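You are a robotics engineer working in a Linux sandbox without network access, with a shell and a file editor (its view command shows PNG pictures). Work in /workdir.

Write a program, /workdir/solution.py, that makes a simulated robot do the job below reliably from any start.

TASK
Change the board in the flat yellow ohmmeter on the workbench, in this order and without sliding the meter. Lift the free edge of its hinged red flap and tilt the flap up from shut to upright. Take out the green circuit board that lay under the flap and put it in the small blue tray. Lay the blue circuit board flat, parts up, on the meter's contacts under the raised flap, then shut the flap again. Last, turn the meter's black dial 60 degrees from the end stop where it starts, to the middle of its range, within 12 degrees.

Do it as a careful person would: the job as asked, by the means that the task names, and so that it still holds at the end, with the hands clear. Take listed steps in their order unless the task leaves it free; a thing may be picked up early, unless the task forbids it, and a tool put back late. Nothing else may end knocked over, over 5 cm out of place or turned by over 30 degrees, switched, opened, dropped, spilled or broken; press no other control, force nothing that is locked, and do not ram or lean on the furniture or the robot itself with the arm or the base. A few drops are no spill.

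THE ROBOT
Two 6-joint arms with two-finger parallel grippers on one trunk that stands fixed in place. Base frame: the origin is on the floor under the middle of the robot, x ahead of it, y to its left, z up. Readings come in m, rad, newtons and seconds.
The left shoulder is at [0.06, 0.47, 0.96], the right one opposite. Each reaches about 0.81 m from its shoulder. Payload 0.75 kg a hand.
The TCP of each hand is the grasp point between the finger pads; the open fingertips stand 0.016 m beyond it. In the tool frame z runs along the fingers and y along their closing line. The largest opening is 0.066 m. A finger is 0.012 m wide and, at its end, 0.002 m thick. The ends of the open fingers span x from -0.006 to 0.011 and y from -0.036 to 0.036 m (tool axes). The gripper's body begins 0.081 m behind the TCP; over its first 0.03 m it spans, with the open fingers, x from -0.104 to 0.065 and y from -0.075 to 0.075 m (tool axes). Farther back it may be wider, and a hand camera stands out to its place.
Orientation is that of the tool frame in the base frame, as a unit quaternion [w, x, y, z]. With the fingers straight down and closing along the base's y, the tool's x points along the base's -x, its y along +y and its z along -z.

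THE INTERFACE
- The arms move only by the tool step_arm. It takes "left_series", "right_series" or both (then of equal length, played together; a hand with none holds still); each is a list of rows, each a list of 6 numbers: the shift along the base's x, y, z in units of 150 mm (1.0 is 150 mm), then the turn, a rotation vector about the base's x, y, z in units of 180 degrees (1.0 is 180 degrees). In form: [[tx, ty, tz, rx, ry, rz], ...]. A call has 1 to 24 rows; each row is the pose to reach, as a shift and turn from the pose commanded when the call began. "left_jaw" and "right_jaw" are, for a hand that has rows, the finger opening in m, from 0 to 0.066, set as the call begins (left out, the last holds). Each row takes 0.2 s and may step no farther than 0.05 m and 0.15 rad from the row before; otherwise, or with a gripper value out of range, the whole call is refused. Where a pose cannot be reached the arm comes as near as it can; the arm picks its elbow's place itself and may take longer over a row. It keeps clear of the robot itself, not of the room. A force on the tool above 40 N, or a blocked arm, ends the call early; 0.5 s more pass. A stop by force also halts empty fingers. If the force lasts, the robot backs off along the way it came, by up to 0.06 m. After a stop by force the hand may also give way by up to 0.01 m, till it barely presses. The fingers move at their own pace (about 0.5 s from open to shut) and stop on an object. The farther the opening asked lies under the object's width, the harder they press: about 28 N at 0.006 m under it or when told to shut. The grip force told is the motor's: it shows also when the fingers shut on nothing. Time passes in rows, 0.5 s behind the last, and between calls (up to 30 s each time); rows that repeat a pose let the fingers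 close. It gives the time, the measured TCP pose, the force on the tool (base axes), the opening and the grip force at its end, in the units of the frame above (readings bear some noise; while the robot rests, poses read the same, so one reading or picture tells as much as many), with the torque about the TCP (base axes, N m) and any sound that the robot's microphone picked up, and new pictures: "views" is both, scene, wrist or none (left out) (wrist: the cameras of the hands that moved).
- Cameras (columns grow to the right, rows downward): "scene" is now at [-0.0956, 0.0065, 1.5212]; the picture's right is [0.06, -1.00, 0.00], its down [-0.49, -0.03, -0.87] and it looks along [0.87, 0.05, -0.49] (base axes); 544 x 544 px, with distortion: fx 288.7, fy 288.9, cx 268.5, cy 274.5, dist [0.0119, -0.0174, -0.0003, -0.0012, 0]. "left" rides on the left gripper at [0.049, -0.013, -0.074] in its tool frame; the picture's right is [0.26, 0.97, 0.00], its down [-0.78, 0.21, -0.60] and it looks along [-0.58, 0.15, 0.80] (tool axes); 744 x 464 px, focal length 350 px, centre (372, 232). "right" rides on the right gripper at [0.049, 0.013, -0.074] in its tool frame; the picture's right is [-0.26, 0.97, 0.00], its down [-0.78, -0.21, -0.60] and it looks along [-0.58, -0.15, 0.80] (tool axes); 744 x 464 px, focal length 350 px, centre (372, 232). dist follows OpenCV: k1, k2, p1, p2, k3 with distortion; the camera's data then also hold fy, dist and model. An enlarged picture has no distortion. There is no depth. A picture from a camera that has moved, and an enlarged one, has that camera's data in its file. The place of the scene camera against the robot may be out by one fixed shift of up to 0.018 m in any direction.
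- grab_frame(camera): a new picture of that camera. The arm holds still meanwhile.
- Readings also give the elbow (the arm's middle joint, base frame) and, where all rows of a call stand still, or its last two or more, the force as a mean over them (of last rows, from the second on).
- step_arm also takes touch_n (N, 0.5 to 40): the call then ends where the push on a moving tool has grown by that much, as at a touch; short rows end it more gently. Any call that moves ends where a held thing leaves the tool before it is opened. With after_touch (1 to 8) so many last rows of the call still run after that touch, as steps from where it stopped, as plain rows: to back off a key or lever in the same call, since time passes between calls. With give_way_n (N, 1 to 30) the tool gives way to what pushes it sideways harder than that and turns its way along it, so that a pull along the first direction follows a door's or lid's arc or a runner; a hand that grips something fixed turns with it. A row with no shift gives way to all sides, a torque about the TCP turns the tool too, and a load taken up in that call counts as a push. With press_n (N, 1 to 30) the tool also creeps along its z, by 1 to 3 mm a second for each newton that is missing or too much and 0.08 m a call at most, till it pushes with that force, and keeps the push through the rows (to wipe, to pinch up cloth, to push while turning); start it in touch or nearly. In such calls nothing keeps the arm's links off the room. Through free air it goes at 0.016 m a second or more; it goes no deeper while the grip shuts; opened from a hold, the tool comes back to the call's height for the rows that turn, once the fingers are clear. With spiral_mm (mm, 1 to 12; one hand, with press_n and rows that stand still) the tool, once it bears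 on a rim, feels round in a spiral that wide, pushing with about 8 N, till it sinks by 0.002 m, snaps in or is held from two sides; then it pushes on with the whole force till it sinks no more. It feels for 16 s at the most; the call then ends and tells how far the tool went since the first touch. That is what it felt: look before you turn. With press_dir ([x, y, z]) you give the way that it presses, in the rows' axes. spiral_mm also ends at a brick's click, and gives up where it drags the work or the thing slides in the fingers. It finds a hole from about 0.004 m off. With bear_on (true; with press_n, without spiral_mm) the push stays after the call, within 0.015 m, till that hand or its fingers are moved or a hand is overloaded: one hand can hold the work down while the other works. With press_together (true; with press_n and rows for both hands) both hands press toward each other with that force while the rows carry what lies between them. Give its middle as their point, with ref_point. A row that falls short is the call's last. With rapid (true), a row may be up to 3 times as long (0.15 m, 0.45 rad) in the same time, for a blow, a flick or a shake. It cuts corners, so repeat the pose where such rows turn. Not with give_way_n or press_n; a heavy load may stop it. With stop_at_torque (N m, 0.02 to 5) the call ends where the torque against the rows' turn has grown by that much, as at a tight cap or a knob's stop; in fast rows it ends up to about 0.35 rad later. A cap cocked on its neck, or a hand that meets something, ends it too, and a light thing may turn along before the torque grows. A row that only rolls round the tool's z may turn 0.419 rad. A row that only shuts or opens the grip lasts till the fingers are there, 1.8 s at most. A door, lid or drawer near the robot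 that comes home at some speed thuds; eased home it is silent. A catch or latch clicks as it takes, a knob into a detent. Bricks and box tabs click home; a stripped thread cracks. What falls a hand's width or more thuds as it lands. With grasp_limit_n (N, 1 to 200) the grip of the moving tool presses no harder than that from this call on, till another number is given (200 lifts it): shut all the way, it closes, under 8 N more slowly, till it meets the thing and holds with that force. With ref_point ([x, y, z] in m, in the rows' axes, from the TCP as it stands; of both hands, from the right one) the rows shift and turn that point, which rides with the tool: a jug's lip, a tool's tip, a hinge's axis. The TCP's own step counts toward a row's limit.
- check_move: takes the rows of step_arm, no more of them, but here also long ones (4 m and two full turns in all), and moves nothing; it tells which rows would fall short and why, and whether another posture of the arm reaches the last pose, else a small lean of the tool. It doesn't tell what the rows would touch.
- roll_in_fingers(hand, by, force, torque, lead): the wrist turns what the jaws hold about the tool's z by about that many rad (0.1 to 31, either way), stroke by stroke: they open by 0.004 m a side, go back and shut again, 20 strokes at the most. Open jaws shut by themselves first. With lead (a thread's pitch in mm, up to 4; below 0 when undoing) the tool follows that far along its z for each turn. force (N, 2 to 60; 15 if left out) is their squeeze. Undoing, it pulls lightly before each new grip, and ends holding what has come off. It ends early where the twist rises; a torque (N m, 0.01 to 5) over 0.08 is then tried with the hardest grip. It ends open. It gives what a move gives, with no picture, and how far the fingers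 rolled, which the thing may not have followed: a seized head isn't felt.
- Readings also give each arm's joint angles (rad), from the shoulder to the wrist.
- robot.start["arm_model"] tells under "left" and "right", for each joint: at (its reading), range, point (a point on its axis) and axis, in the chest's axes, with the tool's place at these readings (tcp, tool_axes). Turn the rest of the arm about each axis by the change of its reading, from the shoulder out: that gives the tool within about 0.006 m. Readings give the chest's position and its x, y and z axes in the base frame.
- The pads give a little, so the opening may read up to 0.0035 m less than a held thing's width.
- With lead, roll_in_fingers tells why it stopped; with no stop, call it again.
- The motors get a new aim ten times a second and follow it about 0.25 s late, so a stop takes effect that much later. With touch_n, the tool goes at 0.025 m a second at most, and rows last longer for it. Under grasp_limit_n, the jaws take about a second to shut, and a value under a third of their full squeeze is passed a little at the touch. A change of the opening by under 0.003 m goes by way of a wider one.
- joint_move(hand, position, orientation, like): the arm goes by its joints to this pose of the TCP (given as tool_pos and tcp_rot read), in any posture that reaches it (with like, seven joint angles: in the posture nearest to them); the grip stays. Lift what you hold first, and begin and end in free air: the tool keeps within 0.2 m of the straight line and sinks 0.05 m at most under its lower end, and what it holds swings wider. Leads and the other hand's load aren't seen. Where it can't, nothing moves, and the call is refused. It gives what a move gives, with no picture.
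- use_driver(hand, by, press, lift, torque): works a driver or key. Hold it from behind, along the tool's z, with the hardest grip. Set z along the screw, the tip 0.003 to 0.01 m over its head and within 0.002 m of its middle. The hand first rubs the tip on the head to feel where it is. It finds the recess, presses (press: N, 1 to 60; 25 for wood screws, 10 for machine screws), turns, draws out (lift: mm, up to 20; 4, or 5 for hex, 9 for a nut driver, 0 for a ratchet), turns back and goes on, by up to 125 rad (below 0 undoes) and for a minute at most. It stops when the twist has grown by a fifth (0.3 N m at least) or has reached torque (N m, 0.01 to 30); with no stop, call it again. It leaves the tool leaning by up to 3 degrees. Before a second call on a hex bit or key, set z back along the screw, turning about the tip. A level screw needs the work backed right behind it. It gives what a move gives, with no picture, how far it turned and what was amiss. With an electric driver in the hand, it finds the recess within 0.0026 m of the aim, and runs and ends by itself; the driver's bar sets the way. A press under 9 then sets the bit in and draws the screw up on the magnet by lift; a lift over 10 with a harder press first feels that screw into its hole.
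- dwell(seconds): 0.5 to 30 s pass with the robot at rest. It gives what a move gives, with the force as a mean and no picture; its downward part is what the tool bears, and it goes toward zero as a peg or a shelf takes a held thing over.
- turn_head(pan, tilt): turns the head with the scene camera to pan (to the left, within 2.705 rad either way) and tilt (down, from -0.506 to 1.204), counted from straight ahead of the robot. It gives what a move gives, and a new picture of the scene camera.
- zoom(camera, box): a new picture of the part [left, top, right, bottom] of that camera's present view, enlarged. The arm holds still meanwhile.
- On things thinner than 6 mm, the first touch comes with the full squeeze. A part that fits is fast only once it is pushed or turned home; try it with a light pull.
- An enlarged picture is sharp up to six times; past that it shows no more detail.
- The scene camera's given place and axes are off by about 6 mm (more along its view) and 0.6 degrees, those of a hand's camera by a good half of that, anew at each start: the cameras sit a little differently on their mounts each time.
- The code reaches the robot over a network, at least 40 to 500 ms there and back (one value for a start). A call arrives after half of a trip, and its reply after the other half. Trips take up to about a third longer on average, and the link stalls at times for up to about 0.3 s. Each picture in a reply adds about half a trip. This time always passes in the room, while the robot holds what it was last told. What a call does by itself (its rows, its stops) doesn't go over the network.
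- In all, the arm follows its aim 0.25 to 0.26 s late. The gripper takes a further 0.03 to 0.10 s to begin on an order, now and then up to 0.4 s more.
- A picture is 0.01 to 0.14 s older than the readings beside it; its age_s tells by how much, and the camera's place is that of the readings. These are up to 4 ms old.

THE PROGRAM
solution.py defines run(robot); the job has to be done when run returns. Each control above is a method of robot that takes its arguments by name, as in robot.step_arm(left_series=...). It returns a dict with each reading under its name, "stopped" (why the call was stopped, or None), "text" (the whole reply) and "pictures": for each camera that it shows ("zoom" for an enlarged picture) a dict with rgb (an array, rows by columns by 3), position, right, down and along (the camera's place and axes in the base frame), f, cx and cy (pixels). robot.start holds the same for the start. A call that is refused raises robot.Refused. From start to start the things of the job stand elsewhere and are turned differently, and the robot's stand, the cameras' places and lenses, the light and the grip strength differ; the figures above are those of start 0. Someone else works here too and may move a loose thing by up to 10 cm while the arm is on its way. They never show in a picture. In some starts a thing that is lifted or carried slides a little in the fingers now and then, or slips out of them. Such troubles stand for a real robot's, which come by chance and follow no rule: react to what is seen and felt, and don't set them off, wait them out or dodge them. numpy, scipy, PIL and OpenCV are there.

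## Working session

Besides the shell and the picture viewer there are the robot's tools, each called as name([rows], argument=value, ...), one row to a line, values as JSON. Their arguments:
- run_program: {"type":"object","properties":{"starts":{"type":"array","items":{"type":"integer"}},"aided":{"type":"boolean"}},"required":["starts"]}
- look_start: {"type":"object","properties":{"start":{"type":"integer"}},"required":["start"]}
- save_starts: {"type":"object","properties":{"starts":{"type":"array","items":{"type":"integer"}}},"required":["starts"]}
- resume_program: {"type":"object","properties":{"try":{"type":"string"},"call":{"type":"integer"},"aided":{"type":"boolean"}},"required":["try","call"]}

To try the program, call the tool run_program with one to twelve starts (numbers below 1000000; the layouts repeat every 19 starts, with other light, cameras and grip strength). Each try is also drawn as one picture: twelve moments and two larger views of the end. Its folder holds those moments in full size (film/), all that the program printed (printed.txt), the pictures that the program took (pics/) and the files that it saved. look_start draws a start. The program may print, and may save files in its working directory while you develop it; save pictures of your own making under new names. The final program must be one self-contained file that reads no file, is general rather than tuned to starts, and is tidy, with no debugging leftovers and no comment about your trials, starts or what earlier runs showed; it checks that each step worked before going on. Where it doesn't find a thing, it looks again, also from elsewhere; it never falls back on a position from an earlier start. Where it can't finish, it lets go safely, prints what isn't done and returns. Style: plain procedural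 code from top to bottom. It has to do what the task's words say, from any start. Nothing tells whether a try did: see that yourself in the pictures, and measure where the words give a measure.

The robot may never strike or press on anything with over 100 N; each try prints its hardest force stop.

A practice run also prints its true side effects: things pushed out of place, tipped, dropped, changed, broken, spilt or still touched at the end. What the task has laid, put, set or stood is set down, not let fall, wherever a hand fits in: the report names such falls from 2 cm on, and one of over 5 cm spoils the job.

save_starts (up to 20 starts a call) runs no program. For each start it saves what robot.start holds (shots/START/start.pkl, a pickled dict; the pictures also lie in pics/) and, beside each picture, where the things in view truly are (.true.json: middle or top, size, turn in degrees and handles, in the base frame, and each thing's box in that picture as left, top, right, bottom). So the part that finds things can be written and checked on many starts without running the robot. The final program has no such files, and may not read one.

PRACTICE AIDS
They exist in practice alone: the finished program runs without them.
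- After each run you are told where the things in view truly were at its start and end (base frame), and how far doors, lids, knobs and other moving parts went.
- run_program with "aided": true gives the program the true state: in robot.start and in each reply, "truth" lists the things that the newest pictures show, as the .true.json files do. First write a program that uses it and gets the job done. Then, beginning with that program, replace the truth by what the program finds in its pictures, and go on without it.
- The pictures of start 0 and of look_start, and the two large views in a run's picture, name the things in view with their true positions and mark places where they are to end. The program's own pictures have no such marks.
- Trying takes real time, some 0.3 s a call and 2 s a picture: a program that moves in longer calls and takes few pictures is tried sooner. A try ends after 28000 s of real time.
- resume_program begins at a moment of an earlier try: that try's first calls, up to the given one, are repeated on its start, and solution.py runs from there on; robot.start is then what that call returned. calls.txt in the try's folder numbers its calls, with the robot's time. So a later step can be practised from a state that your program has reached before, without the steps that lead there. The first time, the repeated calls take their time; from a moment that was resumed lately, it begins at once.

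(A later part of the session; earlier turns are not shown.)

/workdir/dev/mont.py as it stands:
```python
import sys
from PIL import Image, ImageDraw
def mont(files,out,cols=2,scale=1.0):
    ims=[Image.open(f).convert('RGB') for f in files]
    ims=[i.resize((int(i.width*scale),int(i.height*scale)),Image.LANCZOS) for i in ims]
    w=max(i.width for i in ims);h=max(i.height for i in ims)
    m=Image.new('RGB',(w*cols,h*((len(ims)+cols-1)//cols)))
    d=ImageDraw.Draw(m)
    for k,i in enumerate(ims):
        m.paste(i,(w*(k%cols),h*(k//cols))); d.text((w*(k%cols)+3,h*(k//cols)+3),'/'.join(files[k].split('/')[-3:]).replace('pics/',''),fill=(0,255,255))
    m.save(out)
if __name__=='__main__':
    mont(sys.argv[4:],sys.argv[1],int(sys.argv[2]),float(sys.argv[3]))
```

View /tmp/m.png

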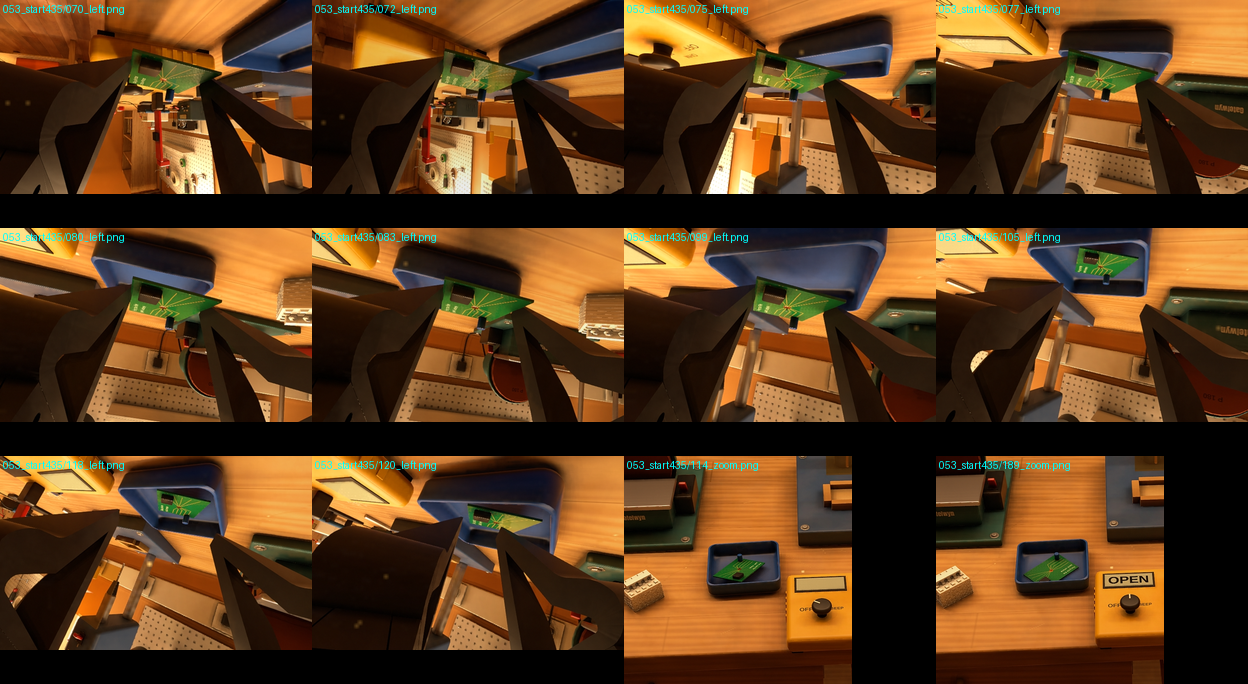

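run_program(starts=[437,438,439,440,441,442,443])

```text
start 437: the program ran to its end; ended at 223 s after 113 calls; force stops 0; side effects: none; picture: runs/054_start437/film.png
truly, at the start (base frame, m): ohmmeter clamp middle [0.6, -0.088, 0.871], turned to -0.0 degrees (shut 0.0, open 100.0); circuit board middle [0.608, -0.088, 0.84], turned 90.0 degrees; parts tray middle [0.661, 0.14, 0.812], turned -165.0 degrees; circuit board middle [0.69, -0.218, 0.806], turned 134.0 degrees; ohmmeter contacts top [0.608, -0.088, 0.834], turned -90.0 degrees; ohmmeter range dial middle [0.586, 0.007, 0.846], turned to -0.0 degrees (shut 0.0, open 120.0); ohmmeter middle [0.608, -0.038, 0.833], turned -90.0 degrees; battery middle [0.59, -0.258, 0.807], turned 180.0 degrees
truly, at the end (base frame, m): ohmmeter clamp middle [0.6, -0.088, 0.871], turned to -0.0 degrees (shut 0.0, open 100.0); circuit board middle [0.662, 0.133, 0.81], turned 105.0 degrees; parts tray middle [0.661, 0.14, 0.812], turned -165.0 degrees; circuit board middle [0.608, -0.088, 0.84], turned 90.0 degrees; ohmmeter contacts top [0.608, -0.088, 0.834], turned -90.0 degrees; ohmmeter range dial middle [0.585, 0.007, 0.846], turned to 60.3 degrees (shut 0.0, open 120.0); hand brush middle [0.615, -0.58, 0.839], turned 93.0 degrees
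truly, parts that move: ohmmeter clamp turns from 0 (shut) to 100 (open) degrees: -0 at the start, -0 to 93.8 on the way, -0 at the end; ohmmeter range dial turns from 0 (shut) to 120 (open) degrees: -0 at the start, -0 to 60.3 on the way, 60.3 at the end; pillar drill chuck guard turns from 0 (shut) to 120 (open) degrees: 0 at the start, 0 to 0 on the way, 0 at the end; pillar drill switch turns from 0 (shut) to 50 (open) degrees: -0 at the start, -0 to -0 on the way, -0 at the end; pillar drill chuck turns from 0 (shut) to 360 (open) degrees: 0 at the start, 0 to 0 on the way, 0 at the end; pillar drill quill slides from 0 (shut) to 60 (open) mm: -0 at the start, -0 to -0 on the way, -0 at the end; pillar drill feed lever turns from 0 (shut) to 90 (open) degrees: -0 at the start, -0 to -0 on the way, -0 at the end; soldering station temperature dial turns from 0 (shut) to 180 (open) degrees: 0 at the start, 0 to 0 on the way, 0 at the end
The board is changed and the dial is set.

start 438: the program ran to its end; ended at 310 s after 122 calls; force stops 0; side effects: none; picture: runs/054_start438/film.png
truly, at the start (base frame, m): ohmmeter clamp middle [0.402, 0.518, 0.871], turned to -0.0 degrees (shut 0.0, open 100.0); circuit board middle [0.407, 0.523, 0.84], turned 135.0 degrees; parts tray middle [0.183, 0.733, 0.812], turned 48.0 degrees; circuit board middle [0.579, 0.518, 0.806], turned -72.0 degrees; ohmmeter contacts top [0.407, 0.523, 0.834], turned -45.0 degrees; ohmmeter range dial middle [0.325, 0.575, 0.846], turned to -0.0 degrees (shut 0.0, open 120.0); ohmmeter middle [0.372, 0.559, 0.833], turned -45.0 degrees; pillar drill feed lever middle [0.57, 0.749, 1.15], turned to -0.0 degrees (shut 0.0, open 90.0); battery middle [0.515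, 0.39, 0.807], turned -135.0 degrees; pillar drill chuck guard middle [0.495, 0.744, 0.966], turned to 0.0 degrees (shut 0.0, open 120.0)
truly, at the end (base frame, m): ohmmeter clamp middle [0.401, 0.519, 0.871], turned to -0.0 degrees (shut 0.0, open 100.0); circuit board middle [0.183, 0.735, 0.81], turned -132.0 degrees; parts tray middle [0.183, 0.733, 0.812], turned 48.0 degrees; circuit board middle [0.407, 0.522, 0.84], turned -46.0 degrees; ohmmeter range dial middle [0.325, 0.578, 0.846], turned to 58.1 degrees (shut 0.0, open 120.0); ohmmeter middle [0.372, 0.56, 0.833], turned -46.0 degrees; battery middle [0.515, 0.39, 0.807], turned -135.0 degrees
truly, parts that move: ohmmeter clamp turns from 0 (shut) to 100 (open) degrees: -0 at the start, -0 to 93.5 on the way, -0 at the end; ohmmeter range dial turns from 0 (shut) to 120 (open) degrees: -0 at the start, -0 to 58.1 on the way, 58.1 at the end; pillar drill feed lever turns from 0 (shut) to 90 (open) degrees: -0 at the start, -0 to -0 on the way, -0 at the end; pillar drill chuck guard turns from 0 (shut) to 120 (open) degrees: 0 at the start, 0 to 0 on the way, 0 at the end; pillar drill chuck turns from 0 (shut) to 360 (open) degrees: 0 at the start, 0 to 0 on the way, 0 at the end; pillar drill quill slides from 0 (shut) to 60 (open) mm: -0 at the start, -0 to -0 on the way, -0 at the end; workshop bench second drawer slides from 0 (shut) to 330 (open) mm: 0 at the start, 0 to 0 on the way, 0 at the end; disc sander disc turns from 0 (shut) to 360 (open) degrees: -0 at the start, -0 to -0 on the way, -0 at the end
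The board is changed and the dial is set.

start 439: the program ran to its end; ended at 272 s after 119 calls; force stops 0; side effects: none; picture: runs/054_start439/film.png
truly, at the start (base frame, m): ohmmeter clamp middle [0.6, -0.063, 0.871], turned to -0.0 degrees (shut 0.0, open 100.0); circuit board middle [0.608, -0.063, 0.84], turned 90.0 degrees; parts tray middle [0.664, 0.188, 0.812], turned -152.0 degrees; circuit board middle [0.696, -0.166, 0.806], turned -24.0 degrees; ohmmeter contacts top [0.608, -0.063, 0.834], turned -90.0 degrees; ohmmeter range dial middle [0.586, 0.032, 0.846], turned to -0.0 degrees (shut 0.0, open 120.0); battery middle [0.59, -0.233, 0.807], turned -180.0 degrees; ohmmeter middle [0.608, -0.013, 0.833], turned -90.0 degrees
truly, at the end (base frame, m): ohmmeter clamp middle [0.6, -0.063, 0.871], turned to -0.0 degrees (shut 0.0, open 100.0); circuit board middle [0.664, 0.183, 0.81], turned 118.0 degrees; parts tray middle [0.661, 0.186, 0.812], turned -152.0 degrees; circuit board middle [0.604, -0.062, 0.84], turned -89.0 degrees; ohmmeter contacts top [0.608, -0.063, 0.834], turned -90.0 degrees; ohmmeter range dial middle [0.587, 0.032, 0.846], turned to 59.1 degrees (shut 0.0, open 120.0)
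truly, parts that move: ohmmeter clamp turns from 0 (shut) to 100 (open) degrees: -0 at the start, -0 to 92.4 on the way, -0 at the end; ohmmeter range dial turns from 0 (shut) to 120 (open) degrees: -0 at the start, -0 to 59.1 on the way, 59.1 at the end; pillar drill chuck guard turns from 0 (shut) to 120 (open) degrees: 0 at the start, 0 to 0 on the way, 0 at the end; pillar drill switch turns from 0 (shut) to 50 (open) degrees: -0 at the start, -0 to -0 on the way, -0 at the end; pillar drill chuck turns from 0 (shut) to 360 (open) degrees: 0 at the start, 0 to 0 on the way, 0 at the end; pillar drill quill slides from 0 (shut) to 60 (open) mm: -0 at the start, -0 to -0 on the way, -0 at the end; pillar drill feed lever turns from 0 (shut) to 90 (open) degrees: -0 at the start, -0 to -0 on the way, -0 at the end; disc sander switch turns from 0 (shut) to 50 (open) degrees: -0 at the start, -0 to -0 on the way, -0 at the end
The board is changed and the dial is set.

start 440: the program ran to its end; ended at 271 s after 137 calls; force stops 0; side effects: none; picture: runs/054_start440/film.png
truly, at the start (base frame, m): ohmmeter clamp middle [0.6, -0.135, 0.871], turned to -0.0 degrees (shut 0.0, open 100.0); circuit board middle [0.608, -0.135, 0.84], turned 90.0 degrees; parts tray middle [0.624, 0.131, 0.812], turned 136.0 degrees; circuit board middle [0.725, -0.237, 0.806], turned 168.0 degrees; ohmmeter range dial middle [0.586, -0.04, 0.846], turned to -0.0 degrees (shut 0.0, open 120.0); battery middle [0.59, -0.305, 0.807], turned 180.0 degrees; ohmmeter middle [0.608, -0.085, 0.833], turned -90.0 degrees
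truly, at the end (base frame, m): ohmmeter clamp middle [0.6, -0.135, 0.871], turned to -0.0 degrees (shut 0.0, open 100.0); circuit board middle [0.621, 0.133, 0.81], turned 137.0 degrees; parts tray middle [0.624, 0.131, 0.812], turned 136.0 degrees; circuit board middle [0.607, -0.136, 0.84], turned 90.0 degrees; ohmmeter contacts top [0.608, -0.135, 0.834], turned -90.0 degrees; ohmmeter range dial middle [0.586, -0.04, 0.846], turned to 60.7 degrees (shut 0.0, open 120.0)
truly, parts that move: ohmmeter clamp turns from 0 (shut) to 100 (open) degrees: -0 at the start, -0 to 92.6 on the way, -0 at the end; ohmmeter range dial turns from 0 (shut) to 120 (open) degrees: -0 at the start, -0 to 60.7 on the way, 60.7 at the end; pillar drill chuck guard turns from 0 (shut) to 120 (open) degrees: 0 at the start, 0 to 0 on the way, 0 at the end; pillar drill chuck turns from 0 (shut) to 360 (open) degrees: 0 at the start, 0 to 0 on the way, 0 at the end; pillar drill quill slides from 0 (shut) to 60 (open) mm: -0 at the start, -0 to -0 on the way, -0 at the end; disc sander switch turns from 0 (shut) to 50 (open) degrees: -0 at the start, -0 to -0 on the way, -0 at the end; workshop bench second drawer slides from 0 (shut) to 330 (open) mm: 0 at the start, 0 to 0 on the way, 0 at the end; pillar drill feed lever turns from 0 (shut) to 90 (open) degrees: -0 at the start, -0 to -0 on the way, -0 at the end
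The board is changed and the dial is set.

start 441: the program ran to its end; ended at 394 s after 130 calls; force stops 1, the hardest at 40 N; side effects: none; picture: runs/054_start441/film.png
truly, at the start (base frame, m): ohmmeter clamp middle [0.6, -0.04, 0.871], turned to -0.0 degrees (shut 0.0, open 100.0); circuit board middle [0.608, -0.04, 0.84], turned 90.0 degrees; parts tray middle [0.686, 0.218, 0.812], turned 162.0 degrees; circuit board middle [0.7, -0.15, 0.806], turned 83.0 degrees; ohmmeter range dial middle [0.586, 0.055, 0.846], turned to -0.0 degrees (shut 0.0, open 120.0); battery middle [0.59, -0.21, 0.807], turned 180.0 degrees; ohmmeter middle [0.608, 0.01, 0.833], turned -90.0 degrees
truly, at the end (base frame, m): ohmmeter clamp middle [0.599, -0.04, 0.871], turned to -0.0 degrees (shut 0.0, open 100.0); circuit board middle [0.679, 0.219, 0.81], turned 170.0 degrees; parts tray middle [0.686, 0.218, 0.812], turned 162.0 degrees; circuit board middle [0.609, -0.042, 0.84], turned 90.0 degrees; ohmmeter contacts top [0.608, -0.04, 0.834], turned -90.0 degrees; ohmmeter range dial middle [0.585, 0.055, 0.846], turned to 59.9 degrees (shut 0.0, open 120.0); hand brush middle [0.615, -0.53, 0.839], turned 93.0 degrees
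truly, parts that move: ohmmeter clamp turns from 0 (shut) to 100 (open) degrees: -0 at the start, -0 to 93.7 on the way, -0 at the end; ohmmeter range dial turns from 0 (shut) to 120 (open) degrees: -0 at the start, -0 to 59.9 on the way, 59.9 at the end; pillar drill chuck guard turns from 0 (shut) to 120 (open) degrees: 0 at the start, 0 to 0 on the way, 0 at the end; pillar drill chuck turns from 0 (shut) to 360 (open) degrees: 0 at the start, 0 to 0 on the way, 0 at the end; pillar drill quill slides from 0 (shut) to 60 (open) mm: -0 at the start, -0 to -0 on the way, -0 at the end; pillar drill feed lever turns from 0 (shut) to 90 (open) degrees: -0 at the start, -0 to -0 on the way, -0 at the end; soldering station temperature dial turns from 0 (shut) to 180 (open) degrees: 0 at the start, 0 to 0 on the way, 0 at the end; workshop bench third drawer slides from 0 (shut) to 330 (open) mm: 0 at the start, 0 to 0 on the way, 0 at the end
The board is changed and the dial is set.

start 442: the program ran to its end; ended at 265 s after 112 calls; force stops 0; side effects: none; picture: runs/054_start442/film.png
truly, at the start (base frame, m): ohmmeter clamp middle [0.6, -0.074, 0.871], turned to -0.0 degrees (shut 0.0, open 100.0); circuit board middle [0.608, -0.074, 0.84], turned 90.0 degrees; parts tray middle [0.646, 0.19, 0.812], turned -76.0 degrees; circuit board middle [0.698, -0.229, 0.806], turned 12.0 degrees; ohmmeter range dial middle [0.586, 0.021, 0.846], turned to -0.0 degrees (shut 0.0, open 120.0); battery middle [0.59, -0.244, 0.807], turned 180.0 degrees; ohmmeter middle [0.608, -0.024, 0.833], turned -90.0 degrees
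truly, at the end (base frame, m): ohmmeter clamp middle [0.6, -0.074, 0.871], turned to -0.0 degrees (shut 0.0, open 100.0); circuit board middle [0.656, 0.193, 0.81], turned -164.0 degrees; parts tray middle [0.646, 0.19, 0.812], turned -76.0 degrees; circuit board middle [0.611, -0.076, 0.84], turned 89.0 degrees; ohmmeter contacts top [0.608, -0.074, 0.834], turned -90.0 degrees; ohmmeter range dial middle [0.586, 0.021, 0.846], turned to 59.8 degrees (shut 0.0, open 120.0); hand brush middle [0.615, -0.68, 0.839], turned 93.0 degrees
truly, parts that move: ohmmeter clamp turns from 0 (shut) to 100 (open) degrees: -0 at the start, -0 to 92.6 on the way, -0 at the end; ohmmeter range dial turns from 0 (shut) to 120 (open) degrees: -0 at the start, -0 to 59.8 on the way, 59.8 at the end; pillar drill chuck guard turns from 0 (shut) to 120 (open) degrees: 0 at the start, 0 to 0 on the way, 0 at the end; pillar drill chuck turns from 0 (shut) to 360 (open) degrees: 0 at the start, 0 to 0 on the way, 0 at the end; pillar drill quill slides from 0 (shut) to 60 (open) mm: -0 at the start, -0 to -0 on the way, -0 at the end; pillar drill feed lever turns from 0 (shut) to 90 (open) degrees: -0 at the start, -0 to -0 on the way, -0 at the end; workshop bench third drawer slides from 0 (shut) to 330 (open) mm: 0 at the start, 0 to 0 on the way, 0 at the end; soldering station temperature dial turns from 0 (shut) to 180 (open) degrees: 0 at the start, 0 to 0 on the way, 0 at the end
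The board is changed and the dial is set.

start 443: the program ran to its end; ended at 245 s after 118 calls; force stops 0; side effects: none; picture: runs/054_start443/film.png
truly, at the start (base frame, m): ohmmeter clamp middle [0.6, -0.111, 0.871], turned to -0.0 degrees (shut 0.0, open 100.0); circuit board middle [0.608, -0.111, 0.84], turned 90.0 degrees; parts tray middle [0.659, 0.231, 0.812], turned 52.0 degrees; circuit board middle [0.686, -0.233, 0.806], turned -115.0 degrees; ohmmeter range dial middle [0.586, -0.016, 0.846], turned to -0.0 degrees (shut 0.0, open 120.0); ohmmeter middle [0.608, -0.061, 0.833], turned -90.0 degrees; battery middle [0.59, -0.281, 0.807], turned -180.0 degrees
truly, at the end (base frame, m): ohmmeter clamp middle [0.6, -0.111, 0.871], turned to -0.0 degrees (shut 0.0, open 100.0); circuit board middle [0.664, 0.224, 0.81], turned 143.0 degrees; parts tray middle [0.657, 0.227, 0.812], turned 53.0 degrees; circuit board middle [0.606, -0.11, 0.84], turned -89.0 degrees; ohmmeter contacts top [0.608, -0.11, 0.834], turned -90.0 degrees; ohmmeter range dial middle [0.586, -0.016, 0.846], turned to 60.8 degrees (shut 0.0, open 120.0)
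truly, parts that move: ohmmeter clamp turns from 0 (shut) to 100 (open) degrees: -0 at the start, -0 to 91.9 on the way, -0 at the end; ohmmeter range dial turns from 0 (shut) to 120 (open) degrees: -0 at the start, -0 to 60.8 on the way, 60.8 at the end; pillar drill chuck guard turns from 0 (shut) to 120 (open) degrees: 0 at the start, 0 to 0 on the way, 0 at the end; pillar drill chuck turns from 0 (shut) to 360 (open) degrees: 0 at the start, 0 to 0 on the way, 0 at the end; pillar drill quill slides from 0 (shut) to 60 (open) mm: -0 at the start, -0 to -0 on the way, -0 at the end; pillar drill feed lever turns from 0 (shut) to 90 (open) degrees: -0 at the start, -0 to -0 on the way, -0 at the end; pillar drill switch turns from 0 (shut) to 50 (open) degrees: -0 at the start, -0 to -0 on the way, -0 at the end; workshop bench third drawer slides from 0 (shut) to 330 (open) mm: 0 at the start, 0 to 0 on the way, 0 at the end
The board is changed and the dial is set.
```

```bash
cd /workdir && grep -B2 -A2 joint_move runs/054_start441/calls.txt | tail -5 | tr '\n' ';'; echo; P=runs/054_start441/pics; ls $P | grep png | sed 's/.png//;s/_//' | sed -E 's/zoom/z/;s/left/l/;s/right/r/;s/scene/s/' | tr '\n' ' '; python3 dev/mont.py /tmp/m.png 5 0.34 $(ls $P/*.png | sed -n '19,43p'); cmp solution.py dev/final_053.py && echo unchanged
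```

```text
38 78.7 s step_arm;39 80.6 s step_arm;40 81.4 s joint_move;41 82.7 s step_arm;42 83.6 s step_arm;
000l 000r 000s 001s 004s 005z 006s 009l 013r 015z 018s 019z 020z 021s 022z 023z 026r 028r 038z 044l 046l 054l 058l 059l 064l 065z 067l 068z 069z 070s 071z 072z 073z 075z 076l 077z 080l 083l 085l 087l 089l 090l 091z 097l 101r 103r 109r 112r 113r 118r 119z 123r 125r 135z 137z 140l 142l 150z 151z 152z 153z 154z 155z unchanged
```

View /tmp/m.png

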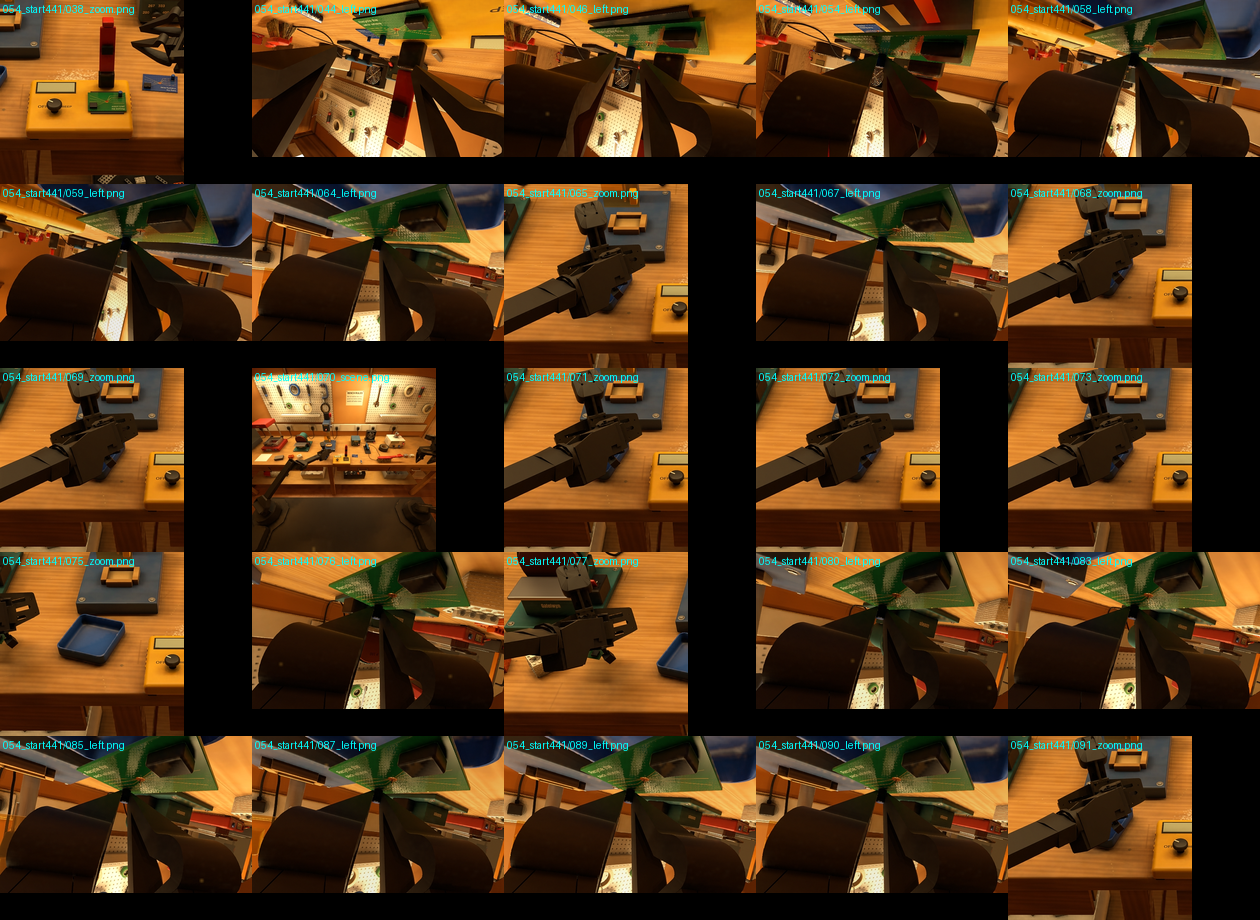

